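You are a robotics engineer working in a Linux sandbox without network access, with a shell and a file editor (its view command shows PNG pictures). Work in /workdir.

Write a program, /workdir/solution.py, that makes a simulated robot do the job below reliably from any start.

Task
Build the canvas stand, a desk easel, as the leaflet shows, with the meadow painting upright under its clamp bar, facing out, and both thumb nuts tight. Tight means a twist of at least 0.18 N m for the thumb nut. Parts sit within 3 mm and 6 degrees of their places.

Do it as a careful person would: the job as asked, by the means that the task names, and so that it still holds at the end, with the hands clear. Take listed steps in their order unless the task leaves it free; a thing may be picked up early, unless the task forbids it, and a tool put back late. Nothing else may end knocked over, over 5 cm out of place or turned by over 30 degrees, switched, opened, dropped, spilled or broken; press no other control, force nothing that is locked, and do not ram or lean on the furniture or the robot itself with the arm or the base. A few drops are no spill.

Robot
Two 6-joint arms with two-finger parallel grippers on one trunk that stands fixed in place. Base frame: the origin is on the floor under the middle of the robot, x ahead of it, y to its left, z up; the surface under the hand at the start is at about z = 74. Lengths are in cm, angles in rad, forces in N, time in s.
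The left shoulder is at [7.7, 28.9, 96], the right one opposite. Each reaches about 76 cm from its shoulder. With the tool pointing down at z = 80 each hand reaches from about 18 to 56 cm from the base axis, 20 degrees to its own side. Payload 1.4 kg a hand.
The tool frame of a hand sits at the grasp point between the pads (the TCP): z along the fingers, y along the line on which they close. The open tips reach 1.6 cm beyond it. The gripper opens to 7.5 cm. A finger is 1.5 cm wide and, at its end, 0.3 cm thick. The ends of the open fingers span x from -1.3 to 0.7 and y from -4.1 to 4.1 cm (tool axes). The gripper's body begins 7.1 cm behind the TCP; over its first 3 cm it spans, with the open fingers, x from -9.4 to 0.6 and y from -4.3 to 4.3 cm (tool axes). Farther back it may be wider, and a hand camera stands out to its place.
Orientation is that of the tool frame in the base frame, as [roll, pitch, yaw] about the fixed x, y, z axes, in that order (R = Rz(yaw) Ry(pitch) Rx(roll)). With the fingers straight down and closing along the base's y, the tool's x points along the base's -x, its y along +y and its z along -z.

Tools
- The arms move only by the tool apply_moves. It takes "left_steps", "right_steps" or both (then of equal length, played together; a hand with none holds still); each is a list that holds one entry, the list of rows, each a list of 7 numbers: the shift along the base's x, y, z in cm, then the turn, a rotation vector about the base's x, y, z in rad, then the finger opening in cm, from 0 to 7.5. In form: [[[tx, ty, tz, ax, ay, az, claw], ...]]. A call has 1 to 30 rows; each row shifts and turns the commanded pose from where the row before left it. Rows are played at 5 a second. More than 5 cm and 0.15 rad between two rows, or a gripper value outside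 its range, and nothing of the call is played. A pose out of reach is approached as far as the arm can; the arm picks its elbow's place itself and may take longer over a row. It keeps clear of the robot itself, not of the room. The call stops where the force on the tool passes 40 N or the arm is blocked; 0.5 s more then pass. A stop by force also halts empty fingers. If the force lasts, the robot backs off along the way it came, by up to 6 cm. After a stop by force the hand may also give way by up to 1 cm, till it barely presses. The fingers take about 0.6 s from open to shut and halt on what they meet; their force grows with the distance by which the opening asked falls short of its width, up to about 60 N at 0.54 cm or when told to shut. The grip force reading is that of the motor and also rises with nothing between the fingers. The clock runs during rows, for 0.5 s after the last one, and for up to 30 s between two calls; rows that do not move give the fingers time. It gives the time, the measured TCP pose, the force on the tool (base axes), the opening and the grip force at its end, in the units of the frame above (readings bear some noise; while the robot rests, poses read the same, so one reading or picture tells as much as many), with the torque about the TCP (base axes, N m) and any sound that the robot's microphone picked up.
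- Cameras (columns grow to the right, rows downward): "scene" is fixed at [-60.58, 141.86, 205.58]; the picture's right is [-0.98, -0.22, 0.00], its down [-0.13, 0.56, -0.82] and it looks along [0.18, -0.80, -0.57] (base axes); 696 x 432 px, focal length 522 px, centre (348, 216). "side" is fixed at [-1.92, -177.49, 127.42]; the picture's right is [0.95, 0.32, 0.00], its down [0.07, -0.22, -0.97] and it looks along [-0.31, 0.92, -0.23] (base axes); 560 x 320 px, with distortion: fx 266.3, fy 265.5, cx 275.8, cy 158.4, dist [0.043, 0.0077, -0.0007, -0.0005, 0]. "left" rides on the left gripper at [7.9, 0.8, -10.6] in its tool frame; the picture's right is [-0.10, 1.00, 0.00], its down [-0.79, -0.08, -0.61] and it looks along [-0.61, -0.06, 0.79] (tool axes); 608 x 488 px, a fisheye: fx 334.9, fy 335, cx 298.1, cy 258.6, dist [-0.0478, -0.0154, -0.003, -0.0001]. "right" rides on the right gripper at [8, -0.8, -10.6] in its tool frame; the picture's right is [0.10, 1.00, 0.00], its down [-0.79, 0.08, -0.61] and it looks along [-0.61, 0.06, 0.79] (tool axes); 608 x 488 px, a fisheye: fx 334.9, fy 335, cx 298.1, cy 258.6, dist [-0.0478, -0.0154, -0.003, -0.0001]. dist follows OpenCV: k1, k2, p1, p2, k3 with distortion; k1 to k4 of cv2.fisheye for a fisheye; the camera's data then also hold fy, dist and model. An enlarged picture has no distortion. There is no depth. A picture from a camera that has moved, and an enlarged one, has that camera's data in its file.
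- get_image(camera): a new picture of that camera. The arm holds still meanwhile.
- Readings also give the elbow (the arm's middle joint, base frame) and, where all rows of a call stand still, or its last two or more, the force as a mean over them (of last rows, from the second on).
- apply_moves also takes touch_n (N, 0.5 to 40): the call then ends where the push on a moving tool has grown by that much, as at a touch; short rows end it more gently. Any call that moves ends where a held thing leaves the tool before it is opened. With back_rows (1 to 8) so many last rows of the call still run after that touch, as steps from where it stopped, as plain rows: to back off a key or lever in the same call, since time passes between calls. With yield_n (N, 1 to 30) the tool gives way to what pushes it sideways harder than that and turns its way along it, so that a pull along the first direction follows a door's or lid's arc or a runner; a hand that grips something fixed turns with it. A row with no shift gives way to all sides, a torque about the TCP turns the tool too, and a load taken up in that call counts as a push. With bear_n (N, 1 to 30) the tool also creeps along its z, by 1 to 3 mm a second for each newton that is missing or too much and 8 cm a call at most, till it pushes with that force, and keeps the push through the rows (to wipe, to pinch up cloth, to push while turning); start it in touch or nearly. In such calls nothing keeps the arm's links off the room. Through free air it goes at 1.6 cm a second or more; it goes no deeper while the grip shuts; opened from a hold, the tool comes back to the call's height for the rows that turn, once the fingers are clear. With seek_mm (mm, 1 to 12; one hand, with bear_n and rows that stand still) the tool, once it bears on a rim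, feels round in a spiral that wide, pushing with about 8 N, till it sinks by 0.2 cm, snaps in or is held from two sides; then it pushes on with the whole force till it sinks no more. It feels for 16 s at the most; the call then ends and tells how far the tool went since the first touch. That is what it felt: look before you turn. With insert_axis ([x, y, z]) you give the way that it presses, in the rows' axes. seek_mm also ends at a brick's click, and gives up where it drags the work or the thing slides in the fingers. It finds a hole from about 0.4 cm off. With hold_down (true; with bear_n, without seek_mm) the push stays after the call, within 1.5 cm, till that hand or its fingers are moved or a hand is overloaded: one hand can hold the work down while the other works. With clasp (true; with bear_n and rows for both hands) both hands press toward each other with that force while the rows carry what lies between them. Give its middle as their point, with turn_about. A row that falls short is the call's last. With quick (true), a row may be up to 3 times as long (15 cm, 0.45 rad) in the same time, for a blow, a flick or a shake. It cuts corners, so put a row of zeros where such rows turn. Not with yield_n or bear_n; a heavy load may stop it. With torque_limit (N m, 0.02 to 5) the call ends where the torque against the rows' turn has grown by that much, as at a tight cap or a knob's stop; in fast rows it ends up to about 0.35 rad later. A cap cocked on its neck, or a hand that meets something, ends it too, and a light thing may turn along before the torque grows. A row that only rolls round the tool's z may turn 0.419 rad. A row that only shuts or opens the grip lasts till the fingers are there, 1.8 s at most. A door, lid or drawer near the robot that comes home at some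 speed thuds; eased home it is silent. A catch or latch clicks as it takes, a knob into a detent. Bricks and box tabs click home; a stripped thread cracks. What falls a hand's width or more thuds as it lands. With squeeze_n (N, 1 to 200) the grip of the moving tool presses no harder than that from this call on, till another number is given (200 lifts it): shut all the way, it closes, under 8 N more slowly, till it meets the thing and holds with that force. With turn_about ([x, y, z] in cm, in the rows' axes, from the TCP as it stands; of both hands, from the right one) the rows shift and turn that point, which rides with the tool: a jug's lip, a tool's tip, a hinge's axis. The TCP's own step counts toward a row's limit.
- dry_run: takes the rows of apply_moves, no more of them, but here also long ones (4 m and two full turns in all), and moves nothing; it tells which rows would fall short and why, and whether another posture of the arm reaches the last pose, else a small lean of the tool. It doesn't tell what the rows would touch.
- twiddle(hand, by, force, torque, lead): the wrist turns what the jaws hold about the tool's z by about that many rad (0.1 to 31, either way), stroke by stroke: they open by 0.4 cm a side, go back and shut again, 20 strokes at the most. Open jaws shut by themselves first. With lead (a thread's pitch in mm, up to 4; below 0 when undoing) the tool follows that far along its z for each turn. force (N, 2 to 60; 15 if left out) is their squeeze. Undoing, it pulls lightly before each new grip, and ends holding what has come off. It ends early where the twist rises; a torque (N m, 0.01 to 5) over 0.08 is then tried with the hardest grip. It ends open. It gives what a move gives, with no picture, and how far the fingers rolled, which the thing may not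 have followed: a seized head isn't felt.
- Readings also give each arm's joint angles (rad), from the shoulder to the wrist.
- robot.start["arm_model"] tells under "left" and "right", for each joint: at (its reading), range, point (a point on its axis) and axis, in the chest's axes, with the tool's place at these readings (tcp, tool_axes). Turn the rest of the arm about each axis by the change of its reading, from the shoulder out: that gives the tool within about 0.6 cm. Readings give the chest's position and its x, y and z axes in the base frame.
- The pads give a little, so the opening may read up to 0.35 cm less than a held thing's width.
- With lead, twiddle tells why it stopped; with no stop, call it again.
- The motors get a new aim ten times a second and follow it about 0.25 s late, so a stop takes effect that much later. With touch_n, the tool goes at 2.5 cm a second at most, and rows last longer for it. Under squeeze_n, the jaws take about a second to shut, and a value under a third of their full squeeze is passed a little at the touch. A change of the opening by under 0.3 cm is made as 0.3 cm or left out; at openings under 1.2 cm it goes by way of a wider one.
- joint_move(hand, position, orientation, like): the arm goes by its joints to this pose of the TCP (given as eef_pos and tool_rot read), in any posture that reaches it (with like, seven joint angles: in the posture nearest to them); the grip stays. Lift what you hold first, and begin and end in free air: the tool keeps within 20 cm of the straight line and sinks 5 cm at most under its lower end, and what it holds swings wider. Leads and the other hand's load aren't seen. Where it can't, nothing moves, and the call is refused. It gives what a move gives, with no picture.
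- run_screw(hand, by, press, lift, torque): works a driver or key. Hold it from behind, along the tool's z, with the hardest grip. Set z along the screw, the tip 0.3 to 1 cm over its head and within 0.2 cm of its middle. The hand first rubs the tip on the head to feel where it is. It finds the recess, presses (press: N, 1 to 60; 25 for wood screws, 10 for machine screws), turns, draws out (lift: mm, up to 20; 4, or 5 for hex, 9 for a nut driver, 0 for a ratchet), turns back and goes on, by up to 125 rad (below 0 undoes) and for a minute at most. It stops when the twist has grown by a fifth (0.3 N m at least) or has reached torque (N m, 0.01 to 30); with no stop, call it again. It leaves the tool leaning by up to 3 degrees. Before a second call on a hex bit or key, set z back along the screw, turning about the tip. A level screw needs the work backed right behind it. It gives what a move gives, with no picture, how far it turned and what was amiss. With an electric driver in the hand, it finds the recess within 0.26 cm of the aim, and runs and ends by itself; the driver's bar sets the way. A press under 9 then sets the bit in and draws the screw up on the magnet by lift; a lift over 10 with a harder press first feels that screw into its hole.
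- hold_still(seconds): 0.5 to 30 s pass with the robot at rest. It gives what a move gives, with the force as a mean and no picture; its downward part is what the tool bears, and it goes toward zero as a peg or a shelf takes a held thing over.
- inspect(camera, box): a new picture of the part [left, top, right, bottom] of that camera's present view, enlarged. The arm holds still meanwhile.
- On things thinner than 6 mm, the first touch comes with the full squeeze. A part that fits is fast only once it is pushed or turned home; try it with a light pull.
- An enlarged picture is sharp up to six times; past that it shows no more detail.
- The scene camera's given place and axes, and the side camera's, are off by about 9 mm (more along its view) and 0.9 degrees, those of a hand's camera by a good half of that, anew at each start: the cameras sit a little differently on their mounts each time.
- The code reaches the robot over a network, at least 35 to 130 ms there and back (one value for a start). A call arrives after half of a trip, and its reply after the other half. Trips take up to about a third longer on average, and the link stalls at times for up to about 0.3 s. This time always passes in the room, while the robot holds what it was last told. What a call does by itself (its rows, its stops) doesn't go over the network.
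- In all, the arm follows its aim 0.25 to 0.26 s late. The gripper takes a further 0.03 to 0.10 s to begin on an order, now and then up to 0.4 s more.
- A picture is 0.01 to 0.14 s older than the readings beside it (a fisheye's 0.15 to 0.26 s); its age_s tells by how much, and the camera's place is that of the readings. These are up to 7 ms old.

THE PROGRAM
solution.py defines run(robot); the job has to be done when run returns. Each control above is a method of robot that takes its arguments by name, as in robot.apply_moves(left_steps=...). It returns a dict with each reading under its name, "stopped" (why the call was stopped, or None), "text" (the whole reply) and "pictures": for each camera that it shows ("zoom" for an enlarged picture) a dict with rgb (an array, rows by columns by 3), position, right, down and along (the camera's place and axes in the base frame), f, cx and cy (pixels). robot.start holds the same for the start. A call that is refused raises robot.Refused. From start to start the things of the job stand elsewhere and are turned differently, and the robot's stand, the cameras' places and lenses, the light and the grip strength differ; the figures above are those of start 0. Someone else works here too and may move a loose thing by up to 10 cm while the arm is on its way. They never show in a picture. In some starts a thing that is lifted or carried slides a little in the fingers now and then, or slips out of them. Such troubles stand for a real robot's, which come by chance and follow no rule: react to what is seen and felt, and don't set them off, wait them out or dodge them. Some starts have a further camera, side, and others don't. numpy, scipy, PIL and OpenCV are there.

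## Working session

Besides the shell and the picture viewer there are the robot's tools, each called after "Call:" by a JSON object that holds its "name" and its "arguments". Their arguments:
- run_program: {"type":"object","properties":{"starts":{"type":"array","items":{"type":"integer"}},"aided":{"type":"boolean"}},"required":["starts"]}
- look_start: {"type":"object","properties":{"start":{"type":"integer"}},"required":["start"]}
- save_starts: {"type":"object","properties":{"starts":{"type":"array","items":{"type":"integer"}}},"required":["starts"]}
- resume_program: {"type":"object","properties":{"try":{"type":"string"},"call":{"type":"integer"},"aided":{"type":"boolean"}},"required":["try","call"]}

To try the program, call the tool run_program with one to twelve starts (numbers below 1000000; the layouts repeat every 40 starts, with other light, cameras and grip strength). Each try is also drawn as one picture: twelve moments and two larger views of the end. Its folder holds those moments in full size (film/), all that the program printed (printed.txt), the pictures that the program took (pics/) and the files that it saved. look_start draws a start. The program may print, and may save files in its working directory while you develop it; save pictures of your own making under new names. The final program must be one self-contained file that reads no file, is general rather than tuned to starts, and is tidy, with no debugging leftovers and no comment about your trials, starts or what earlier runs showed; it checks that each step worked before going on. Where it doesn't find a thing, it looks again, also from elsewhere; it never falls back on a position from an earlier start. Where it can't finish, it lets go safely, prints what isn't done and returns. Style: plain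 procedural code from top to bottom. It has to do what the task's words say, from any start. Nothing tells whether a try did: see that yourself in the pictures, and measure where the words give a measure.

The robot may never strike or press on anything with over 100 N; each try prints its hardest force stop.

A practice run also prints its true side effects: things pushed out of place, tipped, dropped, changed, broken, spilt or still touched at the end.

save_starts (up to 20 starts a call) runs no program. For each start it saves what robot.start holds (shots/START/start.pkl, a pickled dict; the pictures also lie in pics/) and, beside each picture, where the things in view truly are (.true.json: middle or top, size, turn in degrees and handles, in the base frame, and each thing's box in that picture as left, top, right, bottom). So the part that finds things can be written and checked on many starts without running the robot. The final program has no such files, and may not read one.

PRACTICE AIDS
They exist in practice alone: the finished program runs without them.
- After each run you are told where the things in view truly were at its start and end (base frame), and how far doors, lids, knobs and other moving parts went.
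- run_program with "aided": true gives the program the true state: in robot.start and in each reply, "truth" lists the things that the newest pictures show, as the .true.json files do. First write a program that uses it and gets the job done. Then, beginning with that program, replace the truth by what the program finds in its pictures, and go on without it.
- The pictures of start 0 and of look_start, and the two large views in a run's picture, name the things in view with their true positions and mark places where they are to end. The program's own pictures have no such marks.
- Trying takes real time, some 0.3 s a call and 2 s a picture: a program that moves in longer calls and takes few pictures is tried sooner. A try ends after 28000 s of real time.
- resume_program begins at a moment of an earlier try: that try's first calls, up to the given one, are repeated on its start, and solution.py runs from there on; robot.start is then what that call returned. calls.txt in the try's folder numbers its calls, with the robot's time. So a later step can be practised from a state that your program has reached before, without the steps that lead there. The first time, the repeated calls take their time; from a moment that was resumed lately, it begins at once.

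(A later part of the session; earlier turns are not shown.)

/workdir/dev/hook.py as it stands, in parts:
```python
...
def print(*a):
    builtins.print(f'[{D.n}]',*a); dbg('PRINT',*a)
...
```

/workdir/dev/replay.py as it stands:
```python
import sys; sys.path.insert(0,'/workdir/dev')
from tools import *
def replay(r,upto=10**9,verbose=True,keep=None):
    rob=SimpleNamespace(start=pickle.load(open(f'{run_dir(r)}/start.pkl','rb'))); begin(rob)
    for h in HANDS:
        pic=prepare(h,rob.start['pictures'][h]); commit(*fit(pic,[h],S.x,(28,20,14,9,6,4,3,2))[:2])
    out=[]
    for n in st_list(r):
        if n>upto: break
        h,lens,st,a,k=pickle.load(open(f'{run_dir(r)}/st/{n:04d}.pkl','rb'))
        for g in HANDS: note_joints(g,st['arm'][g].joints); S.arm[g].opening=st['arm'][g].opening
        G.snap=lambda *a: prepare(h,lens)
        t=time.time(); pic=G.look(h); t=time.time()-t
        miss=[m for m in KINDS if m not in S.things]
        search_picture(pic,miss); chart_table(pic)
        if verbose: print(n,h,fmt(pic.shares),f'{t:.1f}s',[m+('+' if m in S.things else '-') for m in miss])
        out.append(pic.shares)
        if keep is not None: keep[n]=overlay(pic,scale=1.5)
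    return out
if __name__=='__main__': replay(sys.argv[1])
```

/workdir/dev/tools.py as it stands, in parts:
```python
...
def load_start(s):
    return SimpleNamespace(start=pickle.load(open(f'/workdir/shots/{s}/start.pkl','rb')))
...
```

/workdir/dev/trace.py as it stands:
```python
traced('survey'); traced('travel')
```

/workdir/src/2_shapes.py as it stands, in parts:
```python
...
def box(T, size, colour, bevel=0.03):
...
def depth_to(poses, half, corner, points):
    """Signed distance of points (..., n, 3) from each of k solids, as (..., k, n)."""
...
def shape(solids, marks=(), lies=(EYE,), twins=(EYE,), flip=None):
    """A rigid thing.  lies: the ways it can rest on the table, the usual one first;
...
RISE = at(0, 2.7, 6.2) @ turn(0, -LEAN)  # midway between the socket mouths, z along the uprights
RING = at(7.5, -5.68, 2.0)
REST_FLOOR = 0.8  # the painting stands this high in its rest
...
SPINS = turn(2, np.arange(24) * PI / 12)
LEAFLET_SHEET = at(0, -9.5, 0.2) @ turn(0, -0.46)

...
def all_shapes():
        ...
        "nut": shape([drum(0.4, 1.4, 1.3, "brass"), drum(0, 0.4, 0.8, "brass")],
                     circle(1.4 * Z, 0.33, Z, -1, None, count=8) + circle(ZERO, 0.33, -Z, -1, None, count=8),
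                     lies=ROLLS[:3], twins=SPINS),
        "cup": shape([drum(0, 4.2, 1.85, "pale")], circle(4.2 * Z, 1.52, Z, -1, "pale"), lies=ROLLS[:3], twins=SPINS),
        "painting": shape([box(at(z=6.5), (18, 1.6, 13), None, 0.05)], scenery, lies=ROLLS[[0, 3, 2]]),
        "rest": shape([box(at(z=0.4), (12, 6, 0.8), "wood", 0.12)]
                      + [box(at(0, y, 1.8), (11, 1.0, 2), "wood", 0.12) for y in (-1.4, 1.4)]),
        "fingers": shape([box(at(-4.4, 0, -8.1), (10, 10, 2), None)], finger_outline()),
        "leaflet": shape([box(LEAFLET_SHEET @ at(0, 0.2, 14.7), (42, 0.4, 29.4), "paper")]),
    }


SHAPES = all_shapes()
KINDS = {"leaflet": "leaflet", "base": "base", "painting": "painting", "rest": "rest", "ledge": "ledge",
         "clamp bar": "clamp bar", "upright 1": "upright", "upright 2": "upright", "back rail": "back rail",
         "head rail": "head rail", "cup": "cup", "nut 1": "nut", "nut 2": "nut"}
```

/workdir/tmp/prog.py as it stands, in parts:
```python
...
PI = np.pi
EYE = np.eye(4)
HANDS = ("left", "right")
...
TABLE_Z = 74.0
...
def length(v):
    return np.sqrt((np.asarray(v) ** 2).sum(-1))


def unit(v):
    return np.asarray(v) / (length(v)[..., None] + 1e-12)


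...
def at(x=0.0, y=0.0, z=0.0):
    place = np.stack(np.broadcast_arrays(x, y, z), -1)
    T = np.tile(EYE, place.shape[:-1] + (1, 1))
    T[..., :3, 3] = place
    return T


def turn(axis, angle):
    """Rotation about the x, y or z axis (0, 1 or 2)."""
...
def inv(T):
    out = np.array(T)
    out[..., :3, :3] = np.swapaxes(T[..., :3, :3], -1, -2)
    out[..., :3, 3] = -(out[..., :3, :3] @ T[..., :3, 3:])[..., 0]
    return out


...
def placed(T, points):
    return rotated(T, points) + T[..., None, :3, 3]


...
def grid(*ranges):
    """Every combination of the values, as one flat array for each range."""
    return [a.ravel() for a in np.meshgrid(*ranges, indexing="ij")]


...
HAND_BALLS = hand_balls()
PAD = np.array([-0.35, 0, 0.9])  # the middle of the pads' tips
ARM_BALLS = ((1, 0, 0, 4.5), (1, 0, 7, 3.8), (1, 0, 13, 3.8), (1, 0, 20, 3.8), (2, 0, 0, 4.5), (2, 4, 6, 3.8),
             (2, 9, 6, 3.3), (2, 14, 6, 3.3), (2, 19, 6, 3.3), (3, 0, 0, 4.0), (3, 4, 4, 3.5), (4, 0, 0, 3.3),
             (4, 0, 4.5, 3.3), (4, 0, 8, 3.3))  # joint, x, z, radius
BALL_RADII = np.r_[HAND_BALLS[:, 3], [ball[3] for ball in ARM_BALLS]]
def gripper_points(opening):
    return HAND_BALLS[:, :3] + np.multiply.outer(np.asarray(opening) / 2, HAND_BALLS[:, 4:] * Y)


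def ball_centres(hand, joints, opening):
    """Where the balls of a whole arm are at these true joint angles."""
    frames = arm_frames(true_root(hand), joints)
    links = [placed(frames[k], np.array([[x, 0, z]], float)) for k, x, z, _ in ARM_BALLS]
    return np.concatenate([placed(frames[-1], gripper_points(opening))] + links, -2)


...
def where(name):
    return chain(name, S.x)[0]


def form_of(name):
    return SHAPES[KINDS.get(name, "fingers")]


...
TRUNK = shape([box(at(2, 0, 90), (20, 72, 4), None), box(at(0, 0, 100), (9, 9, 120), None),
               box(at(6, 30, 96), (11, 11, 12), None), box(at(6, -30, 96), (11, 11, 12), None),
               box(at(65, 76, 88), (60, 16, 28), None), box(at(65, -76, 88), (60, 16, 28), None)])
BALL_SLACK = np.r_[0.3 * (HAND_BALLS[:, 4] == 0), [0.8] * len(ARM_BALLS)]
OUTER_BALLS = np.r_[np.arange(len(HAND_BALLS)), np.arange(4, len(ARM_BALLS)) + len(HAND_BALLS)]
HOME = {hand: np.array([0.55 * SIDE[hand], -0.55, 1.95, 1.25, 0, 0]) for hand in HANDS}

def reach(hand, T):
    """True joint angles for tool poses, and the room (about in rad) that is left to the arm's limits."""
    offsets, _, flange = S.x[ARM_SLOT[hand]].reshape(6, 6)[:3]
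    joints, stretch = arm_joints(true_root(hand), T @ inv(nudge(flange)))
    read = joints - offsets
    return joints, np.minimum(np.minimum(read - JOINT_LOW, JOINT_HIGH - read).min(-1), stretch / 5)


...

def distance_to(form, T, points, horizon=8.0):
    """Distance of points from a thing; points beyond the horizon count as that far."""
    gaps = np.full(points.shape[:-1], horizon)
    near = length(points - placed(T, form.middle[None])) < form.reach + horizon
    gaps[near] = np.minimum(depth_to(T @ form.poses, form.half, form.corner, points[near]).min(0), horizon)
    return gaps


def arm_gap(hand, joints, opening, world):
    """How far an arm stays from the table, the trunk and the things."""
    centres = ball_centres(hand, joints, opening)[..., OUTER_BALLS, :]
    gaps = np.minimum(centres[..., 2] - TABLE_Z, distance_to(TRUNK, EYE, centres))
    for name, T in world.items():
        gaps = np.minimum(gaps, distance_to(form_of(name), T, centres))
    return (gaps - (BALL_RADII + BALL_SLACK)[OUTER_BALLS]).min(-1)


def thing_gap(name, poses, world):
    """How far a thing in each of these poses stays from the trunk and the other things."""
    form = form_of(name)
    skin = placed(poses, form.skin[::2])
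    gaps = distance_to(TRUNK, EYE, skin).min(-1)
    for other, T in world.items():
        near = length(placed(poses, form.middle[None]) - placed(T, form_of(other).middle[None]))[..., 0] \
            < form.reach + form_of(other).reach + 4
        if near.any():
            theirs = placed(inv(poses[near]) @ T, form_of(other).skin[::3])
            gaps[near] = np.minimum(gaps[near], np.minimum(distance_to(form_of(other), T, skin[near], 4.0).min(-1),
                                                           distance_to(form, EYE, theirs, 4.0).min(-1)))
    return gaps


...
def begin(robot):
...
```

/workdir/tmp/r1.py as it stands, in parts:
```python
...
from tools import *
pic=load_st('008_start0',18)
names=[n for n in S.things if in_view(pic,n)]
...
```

```bash
cd /workdir; cat > tmp/r2.py <<'EOF'
import sys; sys.path.insert(0,'/workdir/dev')
from replay import *
keep={}
for tilt,H in ((0.40,29.4),(0.44,29.0),(0.49,29.7),(0.52,30.2),(0.49,29.2)):
    sheet=at(0,-9.5,0.2)@turn(0,-tilt)
    SHAPES['leaflet']=shape([box(sheet@at(0,0.2,H/2),(42,0.4,H),'paper')])
    o=replay('008_start0',verbose=False,keep=keep,upto=37)
    print(tilt,H,np.array([s['leaflet'] for s in o if 'leaflet' in s]))
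EOF
python3 tmp/r2.py
```

```text
0.4 29.4 [0.582 0.357 0.303 0.88  0.498 0.349 0.728 0.579 0.59  0.442]
0.44 29.0 [0.673 0.287 0.303 0.708 0.52  0.601 0.555 0.453 0.38  0.485]
0.49 29.7 [0.907 0.573 0.484 0.88  0.774 0.778 0.894 0.725 0.724 0.773]
0.52 30.2 [0.944 0.742 0.79  0.88  0.86  0.938 0.915 0.901 0.805 0.933]
0.49 29.2 [0.691 0.631 0.452 0.708 0.693 0.508 0.719 0.664 0.595 0.775]
```

```bash
cd /workdir; sed -i 's/for tilt,H in .*/for tilt,H in ((0.52,30.6),(0.54,30.2),(0.52,30.0),(0.505,30.2)):/' tmp/r2.py; python3 tmp/r2.py
```

```text
0.52 30.6 [0.659 0.638 0.933 0.868 0.807 0.934 0.824 0.692 0.814 0.948]
0.54 30.2 [0.93  0.738 0.825 0.88  0.764 0.936 0.915 0.927 0.795 0.944]
0.52 30.0 [0.94  0.74  0.757 0.917 0.778 0.938 0.915 0.915 0.811 0.947]
0.505 30.2 [0.94  0.733 0.767 0.88  0.872 0.934 0.915 0.916 0.818 0.932]
```

```bash
cd /workdir; python3 - <<'EOF'
p='src/2_shapes.py'; s=open(p).read()
s=s.replace("turn(0, -0.46)","turn(0, -PI / 6)").replace("at(0, 0.2, 14.7), (42, 0.4, 29.4)","at(0, 0.2, 15.05), (42, 0.4, 30.1)")
s+='''
SOCKET_DEPTH = 3.2
# Where each part ends up on the base, and how far above that place it first meets the stand.
SEATS = {
    "upright 1": (RISE @ at(-6, 0, -SOCKET_DEPTH), SOCKET_DEPTH),
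    "upright 2": (RISE @ at(6, 0, -SOCKET_DEPTH), SOCKET_DEPTH),
    "ledge": (RISE, 23.1 - SOCKET_DEPTH),
    "back rail": (RISE @ at(z=12 - SOCKET_DEPTH), 11.1),
    "painting": (RISE @ at(0, -2.3, 1.4), 0.7),
    "clamp bar": (RISE @ at(z=13.8), 9.3 - SOCKET_DEPTH),
    "head rail": (RISE @ at(z=20.7 - SOCKET_DEPTH), 2.4),
    "nut 1": (RISE @ at(-6, 0, 21.9 - SOCKET_DEPTH), 1.2),
    "nut 2": (RISE @ at(6, 0, 21.9 - SOCKET_DEPTH), 1.2),
    "cup": (RING, 0.6),
}
'''
open(p,'w').write(s)
p='src/6_planning.py'; s=open(p).read()
s=s.replace('''BALL_SLACK = np.r_[0.3 * (HAND_BALLS[:, 4] == 0), [0.8] * len(ARM_BALLS)]''','''BALL_SLACK = np.r_[0.3 * (HAND_BALLS[:, 4] == 0), [0.8] * len(ARM_BALLS)]
FLOOR_CREDIT = np.r_[0.15 * (HAND_BALLS[:, 2] > 0), [0] * len(ARM_BALLS)]  # fingertips may go nearer to the table''')
s=s.replace('''def distance_to(form, T, points, horizon=8.0):
    """Distance of points from a thing; points beyond the horizon count as that far."""
    gaps = np.full(points.shape[:-1], horizon)
    near = length(points - placed(T, form.middle[None])) < form.reach + horizon
    gaps[near] = np.minimum(depth_to(T @ form.poses, form.half, form.corner, points[near]).min(0), horizon)
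    return gaps
''','''def gap_to(form, T, points, radii=0.0):
    """How far balls stay from a thing, up to the horizon."""
    radii, gaps = np.broadcast_to(radii, points.shape[:-1]), np.full(points.shape[:-1], HORIZON)
    near = length(points - placed(T, form.middle[None])) < form.reach + HORIZON + radii
    gaps[near] = np.minimum(depth_to(T @ form.poses, form.half, form.corner, points[near]).min(0) - radii[near], HORIZON)
    return gaps.min(-1)
''')
s=s.replace('''    centres = ball_centres(hand, joints, opening)[..., OUTER_BALLS, :]
    gaps = np.minimum(centres[..., 2] - TABLE_Z, distance_to(TRUNK, EYE, centres))
    for name, T in world.items():
        gaps = np.minimum(gaps, distance_to(form_of(name), T, centres))
    return (gaps - (BALL_RADII + BALL_SLACK)[OUTER_BALLS]).min(-1)
''','''    centres, radii = ball_centres(hand, joints, opening)[..., OUTER_BALLS, :], (BALL_RADII + BALL_SLACK)[OUTER_BALLS]
    gaps = [(centres[..., 2] - TABLE_Z - radii + FLOOR_CREDIT[OUTER_BALLS]).min(-1), gap_to(TRUNK, EYE, centres, radii)]
    return np.minimum.reduce(gaps + [gap_to(form_of(name), T, centres, radii) for name, T in world.items()])
''')
s=s.replace("gaps = distance_to(TRUNK, EYE, skin).min(-1)","gaps = gap_to(TRUNK, EYE, skin)").replace("form_of(other).reach + 4","form_of(other).reach + HORIZON")
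s=s.replace('''            gaps[near] = np.minimum(gaps[near], np.minimum(distance_to(form_of(other), T, skin[near], 4.0).min(-1),
                                                           distance_to(form, EYE, theirs, 4.0).min(-1)))''','''            gaps[near] = np.minimum.reduce([gaps[near], gap_to(form_of(other), T, skin[near]), gap_to(form, EYE, theirs)])''')
s=s.replace("HOME = {","HORIZON = 4.0\nHOME = {")
open(p,'w').write(s)
EOF
cat > src/6b_grips.py <<'EOF'
# ------------------------------------------------------------------------------------ grips

PLAY = 1.8  # the fingers open this much wider than the thing
ALL_ROUND = np.arange(24) * PI / 12
FROM_ABOVE = PI + np.arange(8) * PI / 18


def grips_across(axis, width, anchors, angles=ALL_ROUND, sinks=(-0.6, -0.3, 0, 0.5), aside=PAD[0]):
    """Tool poses that close along one axis of a thing, with the pads' tips at the anchors."""
    k, angle, spin, sink = grid(range(len(anchors[0])), angles, (0, PI), sinks)
    across = (turn(2, -PI / 2), EYE, turn(0, PI / 2))[axis]
    poses = at(*np.array(anchors)[:, k]) @ across @ turn(1, angle) @ turn(2, spin) @ at(-aside, 0, sink - PAD[2])
    return poses, np.full(len(poses), float(width))


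def grip_set(kind, weight, squeeze, *groups):
    """All grips of a thing that give the pads enough hold, each with a cost for its weakness."""
    form = SHAPES[kind]
    poses, width = (np.concatenate(parts) for parts in zip(*groups))
    x, z = grid(np.arange(-1.1, 0.6, 0.2), np.arange(-1.1, 1.6, 0.2))
    pad = np.stack([x, 0 * x, z], -1)
    touch = np.ones((len(poses), len(pad)), bool)
    for side in (-1, 1):
        points = placed(poses @ at(y=side * (width / 2 - 0.15)), pad)
        touch &= depth_to(form.poses, form.half, form.corner, points).min(-2) < 0
    count = touch.sum(1) + 1e-9
    centre = touch @ pad / count[:, None]
    radius = (touch * length(pad - centre[:, None])).sum(1) / count + 1e-3
    lever = length((placed(inv(poses), form.middle[None])[:, 0] - centre) * (1, 0, 1))
    cost = 10 / count + weight * lever / (radius * squeeze)
    palm = gap_to(form, EYE, placed(poses, gripper_points(np.minimum(width + PLAY, 7.5))), HAND_BALLS[:, 3])
    keep = (count > 15) & (cost < 1.8) & (palm > 0.6)
    return SimpleNamespace(pose=poses[keep], width=width[keep], cost=cost[keep], squeeze=squeeze)


def bar_grips(kind, weight, places):
    form = SHAPES[kind]
    (_, wide, thick), (_, y, z) = 2 * form.half[0], form.poses[0][:3, 3]
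    return grip_set(kind, weight, 55, grips_across(1, wide, grid(places, [y], [z])),
                    grips_across(2, thick, grid(places, [y], [z]), sinks=(-0.6, 0)))


def all_grips():
    half_round = ALL_ROUND[:13]
    socket_tops = placed(RISE, np.array([[-6, 0, -1.5], [6, 0, -1.5]])).T
    return {
        "base": grip_set("base", 4, 55, grips_across(0, 3.6, socket_tops, sinks=(0, 0.8))),
        "upright": grip_set("upright", 0.25, 55, grips_across(0, 2.0, grid([0], [0], (6, 8, 10.5)), half_round),
                            grips_across(0, 1.4, grid([0], [0], (15, 19)), half_round),
                            grips_across(1, 1.2, grid([0], [0], (8, 15)), half_round, (-0.3, 0))),
        "ledge": bar_grips("ledge", 1.0, (-8.7, -7, 0, 7, 8.7)),
        "back rail": bar_grips("back rail", 0.45, (0, 3.5, 5.5, 6.7)),
        "clamp bar": bar_grips("clamp bar", 0.8, (-6.7, -5, 0, 5, 6.7)),
        "head rail": bar_grips("head rail", 0.3, (0, 3.5, 6.7)),
        "nut": grip_set("nut", 0.3, 30, grips_across(1, 2.6, grid([0], [0], [1.05]), FROM_ABOVE, (0, -0.25), 0),
                        grips_across(2, 1.4, grid([0], [0], [0.7]), [0], [0])),
        "cup": grip_set("cup", 0.3, 15, grips_across(1, 3.7, grid([0], [0], (2.1, 3.1)), ALL_ROUND[3:13], [0.3]),
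                        grips_across(2, 4.2, grid([0], [0], [2.1]), [0], [0.3])),
        "painting": grip_set("painting", 0.8, 30, grips_across(1, 1.6, grid((-7, -3, 0, 3, 7), [0], [11.3]), sinks=[0.3]),
                             grips_across(1, 1.6, grid((-7.7, 7.7), [0], (5.5, 8.5)), sinks=[0.3])),
    }


GRIPS = all_grips()


def backed(T, distance):
    """Tool poses drawn back and up from a grip, in the plane of the fingers."""
    y, z = T[..., :3, 1], T[..., :3, 2]
    way = unit(Z - y * y[..., 2:] - 1.2 * z)
    return at(*np.moveaxis(distance * way, -1, 0)) @ T


def path_cost(hand, poses, opening, world=None):
    """Cost of taking the tool through each column of poses; infinite where it cannot go.
    Without a world only the arm's reach is judged."""
    joints, room = reach(hand, poses)
    room = np.where(np.abs(np.diff(joints, axis=0)).max((0, -1)) < 1.2, room.min(0), 0)
    cost = np.where(room > 0.05, 0.08 / np.maximum(room, 0.05), np.inf)
    for station in joints if world is not None else ():
        left = np.isfinite(cost)
        gap = arm_gap(hand, station[left], np.broadcast_to(np.minimum(opening, 7.5), cost.shape)[left], world)
        cost[left] += np.where(gap > 0.35, 0.3 / len(joints) / np.maximum(gap, 0.35), np.inf)
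    return cost


def table_cost(hand, name, T, world, which=slice(None)):
    """Cost of picking up or putting down a thing at T, for each twin turn and grip."""
    grips = GRIPS[KINDS[name]]
    poses = T[..., None, None, :, :] @ form_of(name).twins[:, None] @ grips.pose[which]
    cost = path_cost(hand, np.stack([poses, backed(poses, 5), at(z=4.5) @ poses]), grips.width[which] + PLAY, world)
    return cost + grips.cost[which] + np.where(np.abs(poses[..., 2, 1]) < 0.1, 0, np.inf)


def seat_path(name):
    """Poses, relative to its seat, that a part passes on its way there; the first is the seat itself."""
    entry = SEATS[name][1]
    if KINDS[name] == "nut":
        return at(z=[0, 0, 0.5, 1, entry + 3]) @ turn(2, np.array([0, -0.9, 0, 0.9, 0]))
    return at(y=-2.5 * (name == "painting") * np.array([0, 0, 1]), z=[0, entry / 2, entry + 3])


def seat_cost(hand, name, base, world, poses, width):
    """Cost of mounting a part that is held with these grips, for each twin turn and grip."""
    seat = base @ SEATS[name][0]
    path = (seat @ seat_path(name))[:, None, None] @ form_of(name).twins[:, None] @ poses
    cost = path_cost(hand, np.concatenate([backed(path[:1], 5), path]), width + 1.0, world)
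    if KINDS[name] == "nut":
        cost[:, poses[:, 2, 2] > -0.99] = np.inf
    return cost


EOF
cat > dev/build.sh <<'EOF'
#!/bin/bash
# build.sh [extra.py] [RUN CALL]
cd /workdir && cat $(LC_ALL=C ls src/[0-9]*.py) > tmp/prog.py && cat tmp/prog.py dev/hook.py dev/trace.py > solution.py
[ -n "$1" ] && [ "$1" != "-" ] && cat "$1" >> solution.py
[ -n "$2" ] && echo "RESUME=('$(basename $(ls -d runs/$2*))',$3)" >> solution.py
python3 -m py_compile solution.py
EOF
dev/build.sh
cat > tmp/p1.py <<'EOF'
import sys,time; t0=time.time(); sys.path.insert(0,'/workdir/dev')
from tools import *
print('import',time.time()-t0,{k:(len(g.cost),round(g.cost.min(),2)) for k,g in GRIPS.items()})
begin(load_start(0))
def evaluate(B,names=SEATS):
    world={'base':B}; out={}
    for n in SEATS:
        g=GRIPS[KINDS[n]]
        if n in names:
          # only grips that can be taken from the table
          P=form_of(n).lies[0]@g.pose; P=at(z=REST_FLOOR*(n=='painting'))@P
          low=(placed(P,gripper_points(g.width+PLAY))[...,2]-BALL_RADII[:len(HAND_BALLS)]-BALL_SLACK[:len(HAND_BALLS)]+FLOOR_CREDIT[:len(HAND_BALLS)]).min(-1)-74
          ok=(low>0.35)&(np.abs(P[:,2,1])<.1)&((P[:,2,2]<-0.3)|(n=='painting'))
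          out[n]=[(seat_cost(h,n,B,world,g.pose[ok],g.width[ok])+g.cost[ok]).min() for h in HANDS]
        world[n]=B@SEATS[n][0]
    return out
if __name__=='__main__':
  print(list(SEATS))
  for yaw in (90,120,60,150,30):
    for x in (40,44,48):
      for y in (-14,-7,0,7,14):
        t=time.time(); o=evaluate(at(x,y,74)@turn(2,np.radians(yaw)))
        tot=sum(min(v) for v in o.values())
        if np.isfinite(tot): print(yaw,x,y,f'{tot:.1f}',' '.join('/'.join('-' if np.isinf(c) else f'{c:.1f}' for c in v) for v in o.values()))
EOF
python3 tmp/p1.py
```

```text
import 1.4612619876861572 {'base': (76, np.float64(0.3)), 'upright': (389, np.float64(0.1)), 'ledge': (828, np.float64(0.09)), 'back rail': (874, np.float64(0.09)), 'clamp bar': (1044, np.float64(0.09)), 'head rail': (686, np.float64(0.09)), 'nut': (34, np.float64(0.21)), 'cup': (42, np.float64(0.09)), 'painting': (192, np.float64(0.23))}
['upright 1', 'upright 2', 'ledge', 'back rail', 'painting', 'clamp bar', 'head rail', 'nut 1', 'nut 2', 'cup']Traceback (most recent call last):
  File "/workdir/tmp/p1.py", line 22, in <module>
    t=time.time(); o=evaluate(at(x,y,74)@turn(2,np.radians(yaw)))
                     ~~~~~~~~^^^^^^^^^^^^^^^^^^^^^^^^^^^^^^^^^^^^
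  File "/workdir/tmp/p1.py", line 14, in evaluate
    out[n]=[(seat_cost(h,n,B,world,g.pose[ok],g.width[ok])+g.cost[ok]).min() for h in HANDS]
            ~~~~~~~~~~~~~~~~~~~~~~~~~~~~~~~~~~~~~~~~~~~~~~~~~~~~~~~~~~~~~~^^
    return umr_minimum(a, axis, None, out, keepdims, initial, where)
ValueError: zero-size array to reduction operation minimum which has no identity
```

```bash
cd /workdir; python3 - <<'EOF'
p='tmp/p1.py'; s=open(p).read()
s=s.replace("P=form_of(n).lies[0]@g.pose;","P=form_of(n).lies[0]@form_of(n).twins[:2,None]@g.pose;").replace("(np.abs(P[:,2,1])<.1)&((P[:,2,2]<-0.3)|(n=='painting'))","(np.abs(P[...,2,1])<.1)&((P[...,2,2]<-0.3)|(n=='painting')); ok=ok.any(0)")
open(p,'w').write(s)
EOF
time python3 tmp/p1.py
```

```text
import 0.9422895908355713 {'base': (76, np.float64(0.3)), 'upright': (389, np.float64(0.1)), 'ledge': (828, np.float64(0.09)), 'back rail': (874, np.float64(0.09)), 'clamp bar': (1044, np.float64(0.09)), 'head rail': (686, np.float64(0.09)), 'nut': (34, np.float64(0.21)), 'cup': (42, np.float64(0.09)), 'painting': (192, np.float64(0.23))}
['upright 1', 'upright 2', 'ledge', 'back rail', 'painting', 'clamp bar', 'head rail', 'nut 1', 'nut 2', 'cup']
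real	0m19.056s
user	0m17.815s
sys	0m0.118s
```

```bash
cd /workdir; sed -i 's/if np.isfinite(tot): print/if yaw in (90,120) and x<48: print/' tmp/p1.py; time python3 tmp/p1.py
```

```text
import 0.9106998443603516 {'base': (76, np.float64(0.3)), 'upright': (389, np.float64(0.1)), 'ledge': (828, np.float64(0.09)), 'back rail': (874, np.float64(0.09)), 'clamp bar': (1044, np.float64(0.09)), 'head rail': (686, np.float64(0.09)), 'nut': (34, np.float64(0.21)), 'cup': (42, np.float64(0.09)), 'painting': (192, np.float64(0.23))}
['upright 1', 'upright 2', 'ledge', 'back rail', 'painting', 'clamp bar', 'head rail', 'nut 1', 'nut 2', 'cup']
90 40 -14 inf 1.2/- 0.9/0.7 -/- 0.5/0.7 0.6/0.6 0.5/0.5 -/0.7 -/1.6 -/- 0.5/0.5
90 40 -7 inf 0.9/1.1 0.8/0.8 -/- 0.6/0.6 0.6/0.6 0.5/0.5 1.0/0.7 -/2.1 -/- 0.5/0.5
90 40 0 inf 0.8/0.7 0.7/0.8 -/- 0.6/0.6 0.6/0.6 0.5/0.5 0.8/0.8 -/- -/- 0.5/0.5
90 40 7 inf 0.8/0.8 1.1/0.9 -/- 0.6/0.6 0.6/0.6 0.5/0.5 0.7/1.0 -/- 2.2/- 0.5/0.8
90 40 14 inf 0.7/0.9 -/1.2 -/- 0.7/0.5 0.6/0.6 0.5/0.5 0.7/- -/- 1.6/- 0.5/-
90 44 -14 inf 0.8/- 0.7/0.7 -/- 0.6/0.7 0.7/0.6 0.6/0.5 -/0.8 -/1.9 -/- 0.5/0.5
90 44 -7 inf 0.7/0.8 0.7/0.6 -/- 0.6/0.6 0.6/0.6 0.5/0.5 1.2/0.8 -/- -/- 0.5/0.5
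90 44 0 inf 0.7/0.7 0.7/0.7 -/- 0.6/0.6 0.6/0.6 0.5/0.5 0.9/0.9 -/- -/- 0.5/0.7
90 44 7 inf 0.6/0.7 0.8/0.7 -/- 0.6/0.6 0.6/0.6 0.5/0.5 0.8/1.2 -/- -/- 0.5/-
90 44 14 inf 0.7/0.7 -/0.8 -/- 0.7/0.6 0.6/0.7 0.5/0.6 0.8/- -/- 1.9/- 0.5/-
120 40 -14 inf -/- -/- -/- 0.5/1.0 0.6/0.8 0.5/0.9 -/0.9 -/1.8 -/1.6 0.4/0.5
120 40 -7 inf -/- -/- -/- 0.5/1.0 0.6/0.8 0.5/0.9 -/0.9 -/1.8 -/- 0.4/0.5
120 40 0 inf -/- -/0.7 -/- 0.6/1.0 0.6/0.7 0.4/0.7 0.9/0.9 -/- -/- 0.4/0.7
120 40 7 inf -/0.7 -/0.6 -/- 0.6/0.8 0.6/0.6 0.4/0.6 0.8/0.9 -/- -/- 0.4/-
120 40 14 inf 1.9/0.6 -/0.6 -/- 0.6/0.7 0.6/0.8 0.4/0.7 0.7/- -/- -/- 0.4/-
120 44 -14 inf -/1.0 -/- -/- 0.5/1.0 0.6/0.7 0.5/0.8 -/0.9 -/- -/2.0 0.4/0.5
120 44 -7 inf -/0.9 -/1.1 -/- 0.5/1.2 0.6/0.9 0.5/1.1 -/1.0 -/- -/- 0.4/0.5
120 44 0 inf -/0.8 -/0.7 -/- 0.5/1.2 0.6/0.8 0.5/0.9 1.0/1.1 -/- -/- 0.4/-
120 44 7 inf -/0.7 1.8/0.6 -/- 0.6/1.4 0.6/0.8 0.4/0.8 0.9/- -/- -/- 0.4/-
120 44 14 inf 2.0/0.6 -/0.6 -/- 0.6/1.0 0.6/- 0.4/- 0.8/- -/- -/- 0.4/-
real	0m19.203s
user	0m18.131s
sys	0m0.124s
```

```bash
cd /workdir; python3 - <<'EOF'
p='src/6b_grips.py'; s=open(p).read()
s=s.replace("at(z=[0, 0, 0.5, 1, entry + 3])","at(z=[0, 0, 0.5, 1, entry + 1])")
s=s.replace("backed(path[:1], 5), path]","backed(path[:1], 2 if KINDS[name] == 'nut' else 5), path]")
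open(p,'w').write(s)
EOF
dev/build.sh
cat > tmp/p2.py <<'EOF'
import sys; sys.path.insert(0,'/workdir/tmp')
from p1 import *
B=at(44,0,74)@turn(2,PI/2)
world={'base':B,'upright 1':B@SEATS['upright 1'][0],'upright 2':B@SEATS['upright 2'][0]}
g=GRIPS['ledge']; n='ledge'
path=(B@SEATS[n][0]@seat_path(n))[:,None]@g.pose
j,room=reach('left',path)
gap=np.array([arm_gap('left',jj,g.width+1,world) for jj in j])
sel=np.nonzero((g.width>5)&(g.pose[:,2,2]<-0.3)&(g.pose[:,0,3]>8))[0]
for k in sel[::3]: print(g.pose[k,:3,3],g.pose[k,:3,2],g.pose[k,:3,0],round(g.cost[k],2),room[:,k],gap[:,k])
for yaw in (90,105,120,135,150):
  print('yaw',yaw)
  for x in (38,41,44,47,50,53):
    print(x,end=': ')
    for y in (-28,-21,-14,-7,0,7):
      B=at(x,y,74)@turn(2,np.radians(yaw)); g=GRIPS['nut']
      print('/'.join('%4.2f'%(0.08/min(seat_cost(h,n,B,None,g.pose,g.width).min() for h in HANDS)) for n in ('nut 1','nut 2')),end='  ')
    print()
EOF
python3 tmp/p2.py
```

```text
import 2.0220634937286377 {'base': (76, np.float64(0.3)), 'upright': (389, np.float64(0.1)), 'ledge': (828, np.float64(0.09)), 'back rail': (874, np.float64(0.09)), 'clamp bar': (1044, np.float64(0.09)), 'head rail': (686, np.float64(0.09)), 'nut': (34, np.float64(0.21)), 'cup': (42, np.float64(0.09)), 'painting': (192, np.float64(0.23))}
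[ 8.053 -1.3    1.824] [-0.5    0.    -0.866] [ 0.866  0.    -0.5  ] 0.49 [1.002 0.873 0.394] [-1.352  0.441  3.925]
[ 8.124 -1.3    1.753] [-0.866  0.    -0.5  ] [-0.5    0.     0.866] 0.36 [0.215 0.202 0.184] [0.468 1.2   3.629]
[ 8.197 -1.3    0.871] [ 0.5    0.    -0.866] [-0.866  0.    -0.5  ] 0.37 [-0.281 -0.31  -0.492] [-2.8   -1.296  3.619]
[ 8.553 -1.3    1.654] [ 0.5    0.    -0.866] [0.866 0.    0.5  ] 0.4 [ 0.195 -0.075 -0.65 ] [-2.236  0.039  4.   ]
[ 8.129 -1.3    1.479] [ 0.259  0.    -0.966] [-0.966  0.    -0.259] 0.42 [-0.117 -0.143 -0.18 ] [-2.157 -1.313  3.774]
[ 8.727 -1.3    1.95 ] [ 0.259  0.    -0.966] [0.966 0.    0.259] 0.48 [ 0.524  0.228 -0.361] [-2.167 -1.835  4.   ]
[ 8.35 -1.3   2.2 ] [ 0.  0. -1.] [-1.  0. -0.] 0.58 [ 0.016 -0.005 -0.037] [-0.3    1.088  4.   ]
[ 8.35 -1.3   1.1 ] [ 0.  0. -1.] [-1.  0. -0.] 0.42 [ 0.019 -0.003 -0.034] [-0.3    1.05   3.462]
[ 9.05 -1.3   1.6 ] [ 0.  0. -1.] [1. 0. 0.] 0.42 [ 0.801  0.489 -0.021] [-2.898 -1.75   3.888]
[ 8.673 -1.3    1.95 ] [-0.259  0.    -0.966] [-0.966  0.     0.259] 0.48 [0.125 0.107 0.082] [-0.3    1.644  4.   ]
[ 9.426 -1.3    2.058] [-0.259  0.    -0.966] [ 0.966  0.    -0.259] 0.58 [1.007 0.679 0.186] [-2.167 -0.104  4.   ]
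[ 9.142 -1.3    0.996] [-0.259  0.    -0.966] [ 0.966  0.    -0.259] 0.41 [1.038 0.714 0.229] [-2.138 -1.167  3.558]
[ 8.847 -1.3    1.654] [-0.5    0.    -0.866] [-0.866  0.     0.5  ] 0.41 [0.203 0.19  0.169] [-1.327  1.565  4.   ]
[ 9.603 -1.3    1.564] [-0.5    0.    -0.866] [ 0.866  0.    -0.5  ] 0.46 [0.965 0.873 0.393] [-1.698  1.232  4.   ]
[ 9.513 -1.3    2.008] [-0.707  0.    -0.707] [-0.707  0.     0.707] 0.56 [0.272 0.262 0.246] [1.194 1.865 4.   ]
[ 8.735 -1.3    1.23 ] [-0.707  0.    -0.707] [-0.707  0.     0.707] 0.35 [0.245 0.234 0.217] [0.467 1.381 3.621]
[ 9.584 -1.3    1.089] [-0.707  0.    -0.707] [ 0.707  0.    -0.707] 0.41 [0.858 0.865 0.585] [0.722 1.62  4.   ]
[ 9.564 -1.3    1.603] [-0.866  0.    -0.5  ] [-0.5    0.     0.866] 0.45 [0.285 0.275 0.261] [0.95  1.803 4.   ]
[10.174 -1.3    1.147] [-0.866  0.    -0.5  ] [ 0.5    0.    -0.866] 0.53 [0.563 0.569 0.577] [1.193 2.036 4.   ]
[ 9.221 -1.3    0.597] [-0.866  0.    -0.5  ] [ 0.5    0.    -0.866] 0.34 [0.576 0.582 0.592] [0.468 1.405 3.489]
yaw 90
38: 0.20/0.19  0.20/0.18  0.19/0.13  0.16/0.00  0.11/0.11  0.00/0.16  
41: 0.20/0.20  0.20/0.17  0.19/0.12  0.16/0.00  0.09/0.08  0.00/0.16  
44: 0.19/0.19  0.19/0.16  0.18/0.09  0.14/0.00  0.06/0.05  0.00/0.14  
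47: 0.17/0.17  0.17/0.13  0.16/0.00  0.10/0.00  0.00/0.00  0.00/0.09  
50: 0.13/0.13  0.14/0.08  0.11/0.00  0.00/0.00  0.00/0.00  0.00/0.00  
53: 0.09/0.06  0.07/0.00  0.00/0.00  0.00/0.00  0.00/0.00  0.00/0.00  
yaw 105
38: 0.19/0.19  0.20/0.20  0.21/0.18  0.19/0.12  0.15/0.05  0.00/0.12  
41: 0.18/0.21  0.20/0.20  0.20/0.16  0.18/0.09  0.11/0.00  0.00/0.12  
44: 0.17/0.20  0.19/0.18  0.18/0.15  0.16/0.05  0.06/0.00  0.00/0.09  
47: 0.14/0.18  0.16/0.16  0.15/0.11  0.11/0.00  0.00/0.00  0.00/0.00  
50: 0.06/0.15  0.10/0.12  0.09/0.00  0.00/0.00  0.00/0.00  0.00/0.00  
53: 0.00/0.11  0.00/0.00  0.00/0.00  0.00/0.00  0.00/0.00  0.00/0.00  
yaw 120
38: 0.15/0.18  0.18/0.20  0.20/0.20  0.19/0.17  0.15/0.09  0.06/0.05  
41: 0.14/0.19  0.17/0.20  0.18/0.19  0.16/0.15  0.11/0.05  0.00/0.00  
44: 0.11/0.19  0.14/0.19  0.15/0.18  0.11/0.13  0.05/0.00  0.00/0.00  
47: 0.00/0.17  0.09/0.18  0.10/0.15  0.00/0.08  0.00/0.00  0.00/0.00  
50: 0.00/0.15  0.00/0.14  0.00/0.11  0.00/0.00  0.00/0.00  0.00/0.00  
53: 0.00/0.09  0.00/0.08  0.00/0.00  0.00/0.00  0.00/0.00  0.00/0.00  
yaw 135
38: 0.10/0.14  0.14/0.18  0.16/0.20  0.16/0.20  0.12/0.13  0.00/0.00  
41: 0.07/0.15  0.11/0.18  0.13/0.20  0.12/0.17  0.06/0.10  0.00/0.00  
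44: 0.00/0.16  0.06/0.18  0.09/0.18  0.00/0.14  0.00/0.00  0.00/0.00  
47: 0.00/0.14  0.00/0.16  0.00/0.15  0.00/0.09  0.00/0.00  0.00/0.00  
50: 0.00/0.11  0.00/0.12  0.00/0.10  0.00/0.00  0.00/0.00  0.00/0.00  
53: 0.00/0.05  0.00/0.07  0.00/0.05  0.00/0.00  0.00/0.00  0.00/0.00  
yaw 150
38: 0.00/0.10  0.07/0.14  0.10/0.18  0.10/0.19  0.00/0.16  0.00/0.06  
41: 0.00/0.11  0.00/0.14  0.00/0.17  0.00/0.16  0.00/0.12  0.00/0.00  
44: 0.00/0.10  0.00/0.14  0.00/0.15  0.00/0.15  0.00/0.08  0.00/0.00  
47: 0.00/0.08  0.00/0.11  0.00/0.13  0.00/0.09  0.00/0.00  0.00/0.00  
50: 0.00/0.00  0.00/0.08  0.00/0.07  0.00/0.00  0.00/0.00  0.00/0.00  
53: 0.00/0.00  0.00/0.00  0.00/0.00  0.00/0.00  0.00/0.00  0.00/0.00  
```

```bash
cd /workdir; python3 - <<'EOF'
p='src/6b_grips.py'; s=open(p).read()
a=s.index('def grips_across'); b=s.index('GRIPS = all_grips()')
s=s[:a]+'''def grips_across(axis, width, anchors, angles=ALL_ROUND, aside=PAD[0]):
    """Tool poses that close along one axis of a thing, with the pads' tips at the anchors."""
    k, angle, spin = grid(range(len(anchors[0])), angles, (0, PI))
    across = (turn(2, -PI / 2), EYE, turn(0, PI / 2))[axis]
    poses = at(*np.array(anchors)[:, k]) @ across @ turn(1, angle) @ turn(2, spin) @ at(-aside, 0, -PAD[2])
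    return poses, np.full(len(poses), float(width))


def clear_of_table(form, poses, width):
    """The grips that suit some way the thing can lie, raised as far as the table demands."""
    T = np.array(form.lies)[:, None] @ poses
    balls = slice(len(HAND_BALLS))
    height = placed(T, gripper_points(width + PLAY))[..., 2] - (BALL_RADII + BALL_SLACK - FLOOR_CREDIT)[balls]
    lift = np.maximum(TABLE_Z + 0.45 - height.min(-1), 0)
    keep = (np.abs(T[..., 2, 1]) < 0.1) & (lift < 1.3) & (T[..., 2, 2] < 0.3)
    return (inv(np.array(form.lies))[:, None] @ at(z=lift) @ T)[keep], np.broadcast_to(width, keep.shape)[keep]


def grip_set(kind, weight, squeeze, *groups):
    """All grips of a thing that give the pads enough hold, each with a cost for its weakness."""
    form = SHAPES[kind]
    poses, width = clear_of_table(form, *(np.concatenate(parts) for parts in zip(*groups)))
    x, z = grid(np.arange(-1.1, 0.6, 0.2), np.arange(-1.1, 1.6, 0.2))
    pad = np.stack([x, 0 * x, z], -1)
    touch = np.ones((len(poses), len(pad)), bool)
    for side in (-1, 1):
        points = placed(poses @ at(y=side * (width / 2 - 0.15)), pad)
        touch &= depth_to(form.poses, form.half, form.corner, points).min(-2) < 0
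    count = touch.sum(1) + 1e-9
    centre = touch @ pad / count[:, None]
    radius = (touch * length(pad - centre[:, None])).sum(1) / count + 1e-3
    lever = length((placed(inv(poses), form.middle[None])[:, 0] - centre) * (1, 0, 1))
    cost = 10 / count + weight * lever / (radius * squeeze)
    palm = gap_to(form, EYE, placed(poses, gripper_points(np.minimum(width + PLAY, 7.5))), HAND_BALLS[:, 3])
    keep = (count > 15) & (cost < 1.8) & (palm > 0.6)
    return SimpleNamespace(pose=poses[keep], width=width[keep], cost=cost[keep], squeeze=squeeze)


def bar_grips(kind, weight, places):
    form = SHAPES[kind]
    (_, wide, thick), (_, y, z) = 2 * form.half[0], form.poses[0][:3, 3]
    return grip_set(kind, weight, 55, grips_across(1, wide, grid(places, [y], [z])), grips_across(2, thick, grid(places, [y], [z])))


def all_grips():
    socket_tops = placed(RISE, np.array([[-6, 0, -2.2], [6, 0, -2.2]])).T
    return {
        "base": grip_set("base", 4, 55, grips_across(0, 3.6, socket_tops)),
        "upright": grip_set("upright", 0.25, 55, grips_across(0, 2.0, grid([0], [0], (6, 8, 10.5))),
                            grips_across(0, 1.4, grid([0], [0], (14, 19))), grips_across(1, 1.2, grid([0], [0], (8, 15)))),
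        "ledge": bar_grips("ledge", 1.0, (-8.8, -7.8, -4, 0, 4, 7.8, 8.8)),
        "back rail": bar_grips("back rail", 0.45, (0, 3.5, 5.5, 6.7)),
        "clamp bar": bar_grips("clamp bar", 0.8, (-6.7, -4, 0, 4, 6.7)),
        "head rail": bar_grips("head rail", 0.3, (0, 3.5, 6.7)),
        "nut": grip_set("nut", 0.3, 30, grips_across(1, 2.6, grid([0], [0], [0.9]), FROM_ABOVE, 0),
                        grips_across(1, 2.6, grid([0], [0], [0.9]), [0, PI / 4, PI / 2, -PI / 4, -PI / 2], 0),
                        grips_across(1, 2.6, grid([0], [0], [0.9]), [0], 0), grips_across(2, 1.4, grid([0], [0], [0.7]))),
        "cup": grip_set("cup", 0.3, 15, grips_across(1, 3.7, grid([0], [0], (2.1, 3)), ALL_ROUND[:13]),
                        grips_across(2, 4.2, grid([0], [0], [2.1]))),
        "painting": grip_set("painting", 0.8, 30, grips_across(1, 1.6, grid((-7, -3, 0, 3, 7), [0], [11.2])),
                             grips_across(1, 1.6, grid((-7.5, 7.5), [0], (5.5, 8.5)))),
    }


'''+s[b:]
open(p,'w').write(s)
p='tmp/p1.py'; s=open(p).read()
a=s.index("if __name__")
s=s[:a]+'''if __name__=='__main__':
  print(list(SEATS))
  for x,y,yaw in [(x,s*y,90-s*d) for s in (1,-1) for x in (42,46) for y,d in ((14,0),(14,15),(12,28),(21,0),(21,12))]:
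        t=time.time(); o=evaluate(at(x,y,74)@turn(2,np.radians(yaw)))
        tot=sum(min(v) for v in o.values())
        print(yaw,x,y,f'{tot:.1f}',' '.join('/'.join('-' if np.isinf(c) else f'{c:.1f}' for c in v) for v in o.values()))
'''
open(p,'w').write(s)
EOF
dev/build.sh; python3 tmp/p1.py
```

```text
import 0.6439492702484131 {'base': (32, np.float64(0.3)), 'upright': (89, np.float64(0.16)), 'ledge': (252, np.float64(0.09)), 'back rail': (103, np.float64(0.1)), 'clamp bar': (248, np.float64(0.09)), 'head rail': (79, np.float64(0.11)), 'nut': (29, np.float64(0.2)), 'cup': (48, np.float64(0.1)), 'painting': (132, np.float64(0.23))}
['upright 1', 'upright 2', 'ledge', 'back rail', 'painting', 'clamp bar', 'head rail', 'nut 1', 'nut 2', 'cup']
90 42 14 inf 0.6/0.6 0.8/0.7 1.2/0.9 0.6/0.6 0.6/0.6 0.5/0.5 0.7/0.7 -/- -/- 0.5/-
75 42 14 inf 0.7/0.7 0.8/- -/0.8 1.2/0.5 0.7/0.6 0.7/0.5 0.8/0.7 -/- -/- 0.5/0.8
62 42 12 inf 0.8/1.8 0.8/- -/0.8 2.1/0.5 0.8/0.6 0.9/0.5 0.9/0.7 -/- -/- 0.5/0.6
90 42 21 inf 0.7/0.7 0.8/1.0 -/0.9 1.0/0.6 0.6/- 0.6/0.6 0.8/0.8 -/- -/- 0.5/-
78 42 21 inf 0.8/0.8 0.8/- -/0.8 1.8/0.6 0.7/- 0.9/0.6 0.9/0.8 -/- -/- 0.5/-
90 46 14 inf 0.6/0.6 0.7/0.7 1.2/0.9 0.6/0.6 0.6/0.8 0.5/0.5 0.7/0.7 -/- -/- 0.5/-
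75 46 14 inf 0.7/0.7 0.7/- -/0.8 1.5/0.5 0.7/0.7 0.9/0.5 0.9/0.7 -/- -/- 0.5/-
62 46 12 inf 0.7/1.3 0.7/- -/0.8 -/0.5 0.8/0.6 1.0/0.5 1.0/0.7 -/- -/- 0.5/0.8
90 46 21 inf 0.7/0.6 0.8/0.9 -/0.9 1.0/0.6 0.7/- 0.6/0.7 0.8/0.9 -/- -/- 0.5/-
78 46 21 inf 0.7/0.7 0.7/- -/0.9 -/0.6 0.8/- 1.0/0.6 0.9/0.8 -/- -/- 0.5/-
90 42 -14 inf 0.7/0.8 0.6/0.6 0.9/1.2 0.6/0.6 0.6/0.6 0.5/0.5 0.7/0.7 -/- -/- 0.5/0.5
105 42 -14 inf -/0.8 0.7/0.7 0.8/- 0.5/1.2 0.6/0.7 0.5/0.7 0.7/0.8 -/- -/- 0.4/0.5
118 42 -12 inf -/0.8 1.8/0.8 0.8/- 0.5/2.1 0.6/0.8 0.5/0.9 0.7/0.9 -/- -/- 0.4/0.5
90 42 -21 inf 1.0/0.8 0.7/0.7 0.9/- 0.6/1.0 -/0.6 0.6/0.6 0.8/0.8 -/- -/- 0.6/0.5
102 42 -21 inf -/0.8 0.8/0.8 0.8/- 0.6/1.8 -/0.7 0.6/0.9 0.8/0.9 -/- -/- 0.4/0.5
90 46 -14 inf 0.7/0.7 0.6/0.6 0.9/1.2 0.6/0.6 0.8/0.6 0.5/0.5 0.7/0.7 -/- -/- 0.6/0.6
105 46 -14 inf -/0.7 0.7/0.7 0.8/- 0.5/1.5 0.7/0.7 0.5/0.9 0.7/0.9 -/- -/- 0.4/0.5
118 46 -12 inf -/0.7 1.3/0.7 0.8/- 0.5/- 0.6/0.8 0.5/1.0 0.7/1.0 -/- -/- 0.4/0.5
90 46 -21 inf 0.9/0.8 0.6/0.7 0.9/- 0.6/1.0 -/0.7 0.7/0.6 0.9/0.8 -/- -/- 0.7/0.5
102 46 -21 inf -/0.7 0.7/0.7 0.9/- 0.6/- -/0.8 0.6/1.0 0.8/0.9 -/- -/- 0.5/0.5
```

```bash
cd /workdir; python3 - <<'EOF'
p='src/6b_grips.py'; s=open(p).read()
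a=s.index('        "nut": grip_set'); b=s.index('        "cup": grip_set')
s=s[:a]+'''        "nut": grip_set("nut", 0.3, 30, grips_across(1, 2.6, grid([0], [0], [1.1]), FROM_ABOVE, 0),
                        grips_across(1, 2.6, grid([0], [0], [0.9]), ALL_ROUND[:10:3], 0), grips_across(2, 1.4, grid([0], [0], [0.7]))),
'''+s[b:]
open(p,'w').write(s)
EOF
dev/build.sh; python3 tmp/p1.py | cut -c1-130
```

```text
import 0.7195537090301514 {'base': (32, np.float64(0.3)), 'upright': (89, np.float64(0.16)), 'ledge': (252, np.float64(0.09)), 'ba
['upright 1', 'upright 2', 'ledge', 'back rail', 'painting', 'clamp bar', 'head rail', 'nut 1', 'nut 2', 'cup']
90 42 14 7.6 0.6/0.6 0.8/0.7 1.2/0.9 0.6/0.6 0.6/0.6 0.5/0.5 0.7/0.7 1.5/- 1.1/- 0.5/-
75 42 14 7.4 0.7/0.7 0.8/- -/0.8 1.2/0.5 0.7/0.6 0.7/0.5 0.8/0.7 1.2/- 1.1/- 0.5/0.8
62 42 12 7.5 0.8/1.8 0.8/- -/0.8 2.1/0.5 0.8/0.6 0.9/0.5 0.9/0.7 1.2/- 1.1/- 0.5/0.6
90 42 21 7.6 0.7/0.7 0.8/1.0 -/0.9 1.0/0.6 0.6/- 0.6/0.6 0.8/0.8 1.1/- 1.1/- 0.5/-
78 42 21 7.7 0.8/0.8 0.8/- -/0.8 1.8/0.6 0.7/- 0.9/0.6 0.9/0.8 1.1/- 1.1/- 0.5/-
90 46 14 inf 0.6/0.6 0.7/0.7 1.2/0.9 0.6/0.6 0.6/0.8 0.5/0.5 0.7/0.7 -/- 1.2/- 0.5/-
75 46 14 7.8 0.7/0.7 0.7/- -/0.8 1.5/0.5 0.7/0.7 0.9/0.5 0.9/0.7 1.4/- 1.2/- 0.5/-
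62 46 12 7.8 0.7/1.3 0.7/- -/0.8 -/0.5 0.8/0.6 1.0/0.5 1.0/0.7 1.3/- 1.3/- 0.5/0.8
90 46 21 7.8 0.7/0.6 0.8/0.9 -/0.9 1.0/0.6 0.7/- 0.6/0.7 0.8/0.9 1.3/- 1.2/- 0.5/-
78 46 21 7.9 0.7/0.7 0.7/- -/0.9 -/0.6 0.8/- 1.0/0.6 0.9/0.8 1.1/- 1.2/- 0.5/-
90 42 -14 7.5 0.7/0.8 0.6/0.6 0.9/1.2 0.6/0.6 0.6/0.6 0.5/0.5 0.7/0.7 -/1.1 -/1.4 0.5/0.5
105 42 -14 7.4 -/0.8 0.7/0.7 0.8/- 0.5/1.2 0.6/0.7 0.5/0.7 0.7/0.8 -/1.1 -/1.2 0.4/0.5
118 42 -12 7.3 -/0.8 1.8/0.8 0.8/- 0.5/2.1 0.6/0.8 0.5/0.9 0.7/0.9 -/1.1 -/1.1 0.4/0.5
90 42 -21 7.6 1.0/0.8 0.7/0.7 0.9/- 0.6/1.0 -/0.6 0.6/0.6 0.8/0.8 -/1.1 -/1.1 0.6/0.5
102 42 -21 7.7 -/0.8 0.8/0.8 0.8/- 0.6/1.8 -/0.7 0.6/0.9 0.8/0.9 -/1.1 -/1.1 0.4/0.5
90 46 -14 inf 0.7/0.7 0.6/0.6 0.9/1.2 0.6/0.6 0.8/0.6 0.5/0.5 0.7/0.7 -/1.2 -/- 0.6/0.6
105 46 -14 7.8 -/0.7 0.7/0.7 0.8/- 0.5/1.5 0.7/0.7 0.5/0.9 0.7/0.9 -/1.2 -/1.4 0.4/0.5
118 46 -12 7.7 -/0.7 1.3/0.7 0.8/- 0.5/- 0.6/0.8 0.5/1.0 0.7/1.0 -/1.4 -/1.3 0.4/0.5
90 46 -21 7.8 0.9/0.8 0.6/0.7 0.9/- 0.6/1.0 -/0.7 0.7/0.6 0.9/0.8 -/1.1 -/1.2 0.7/0.5
102 46 -21 8.0 -/0.7 0.7/0.7 0.9/- 0.6/- -/0.8 0.6/1.0 0.8/0.9 -/1.2 -/1.1 0.5/0.5
```

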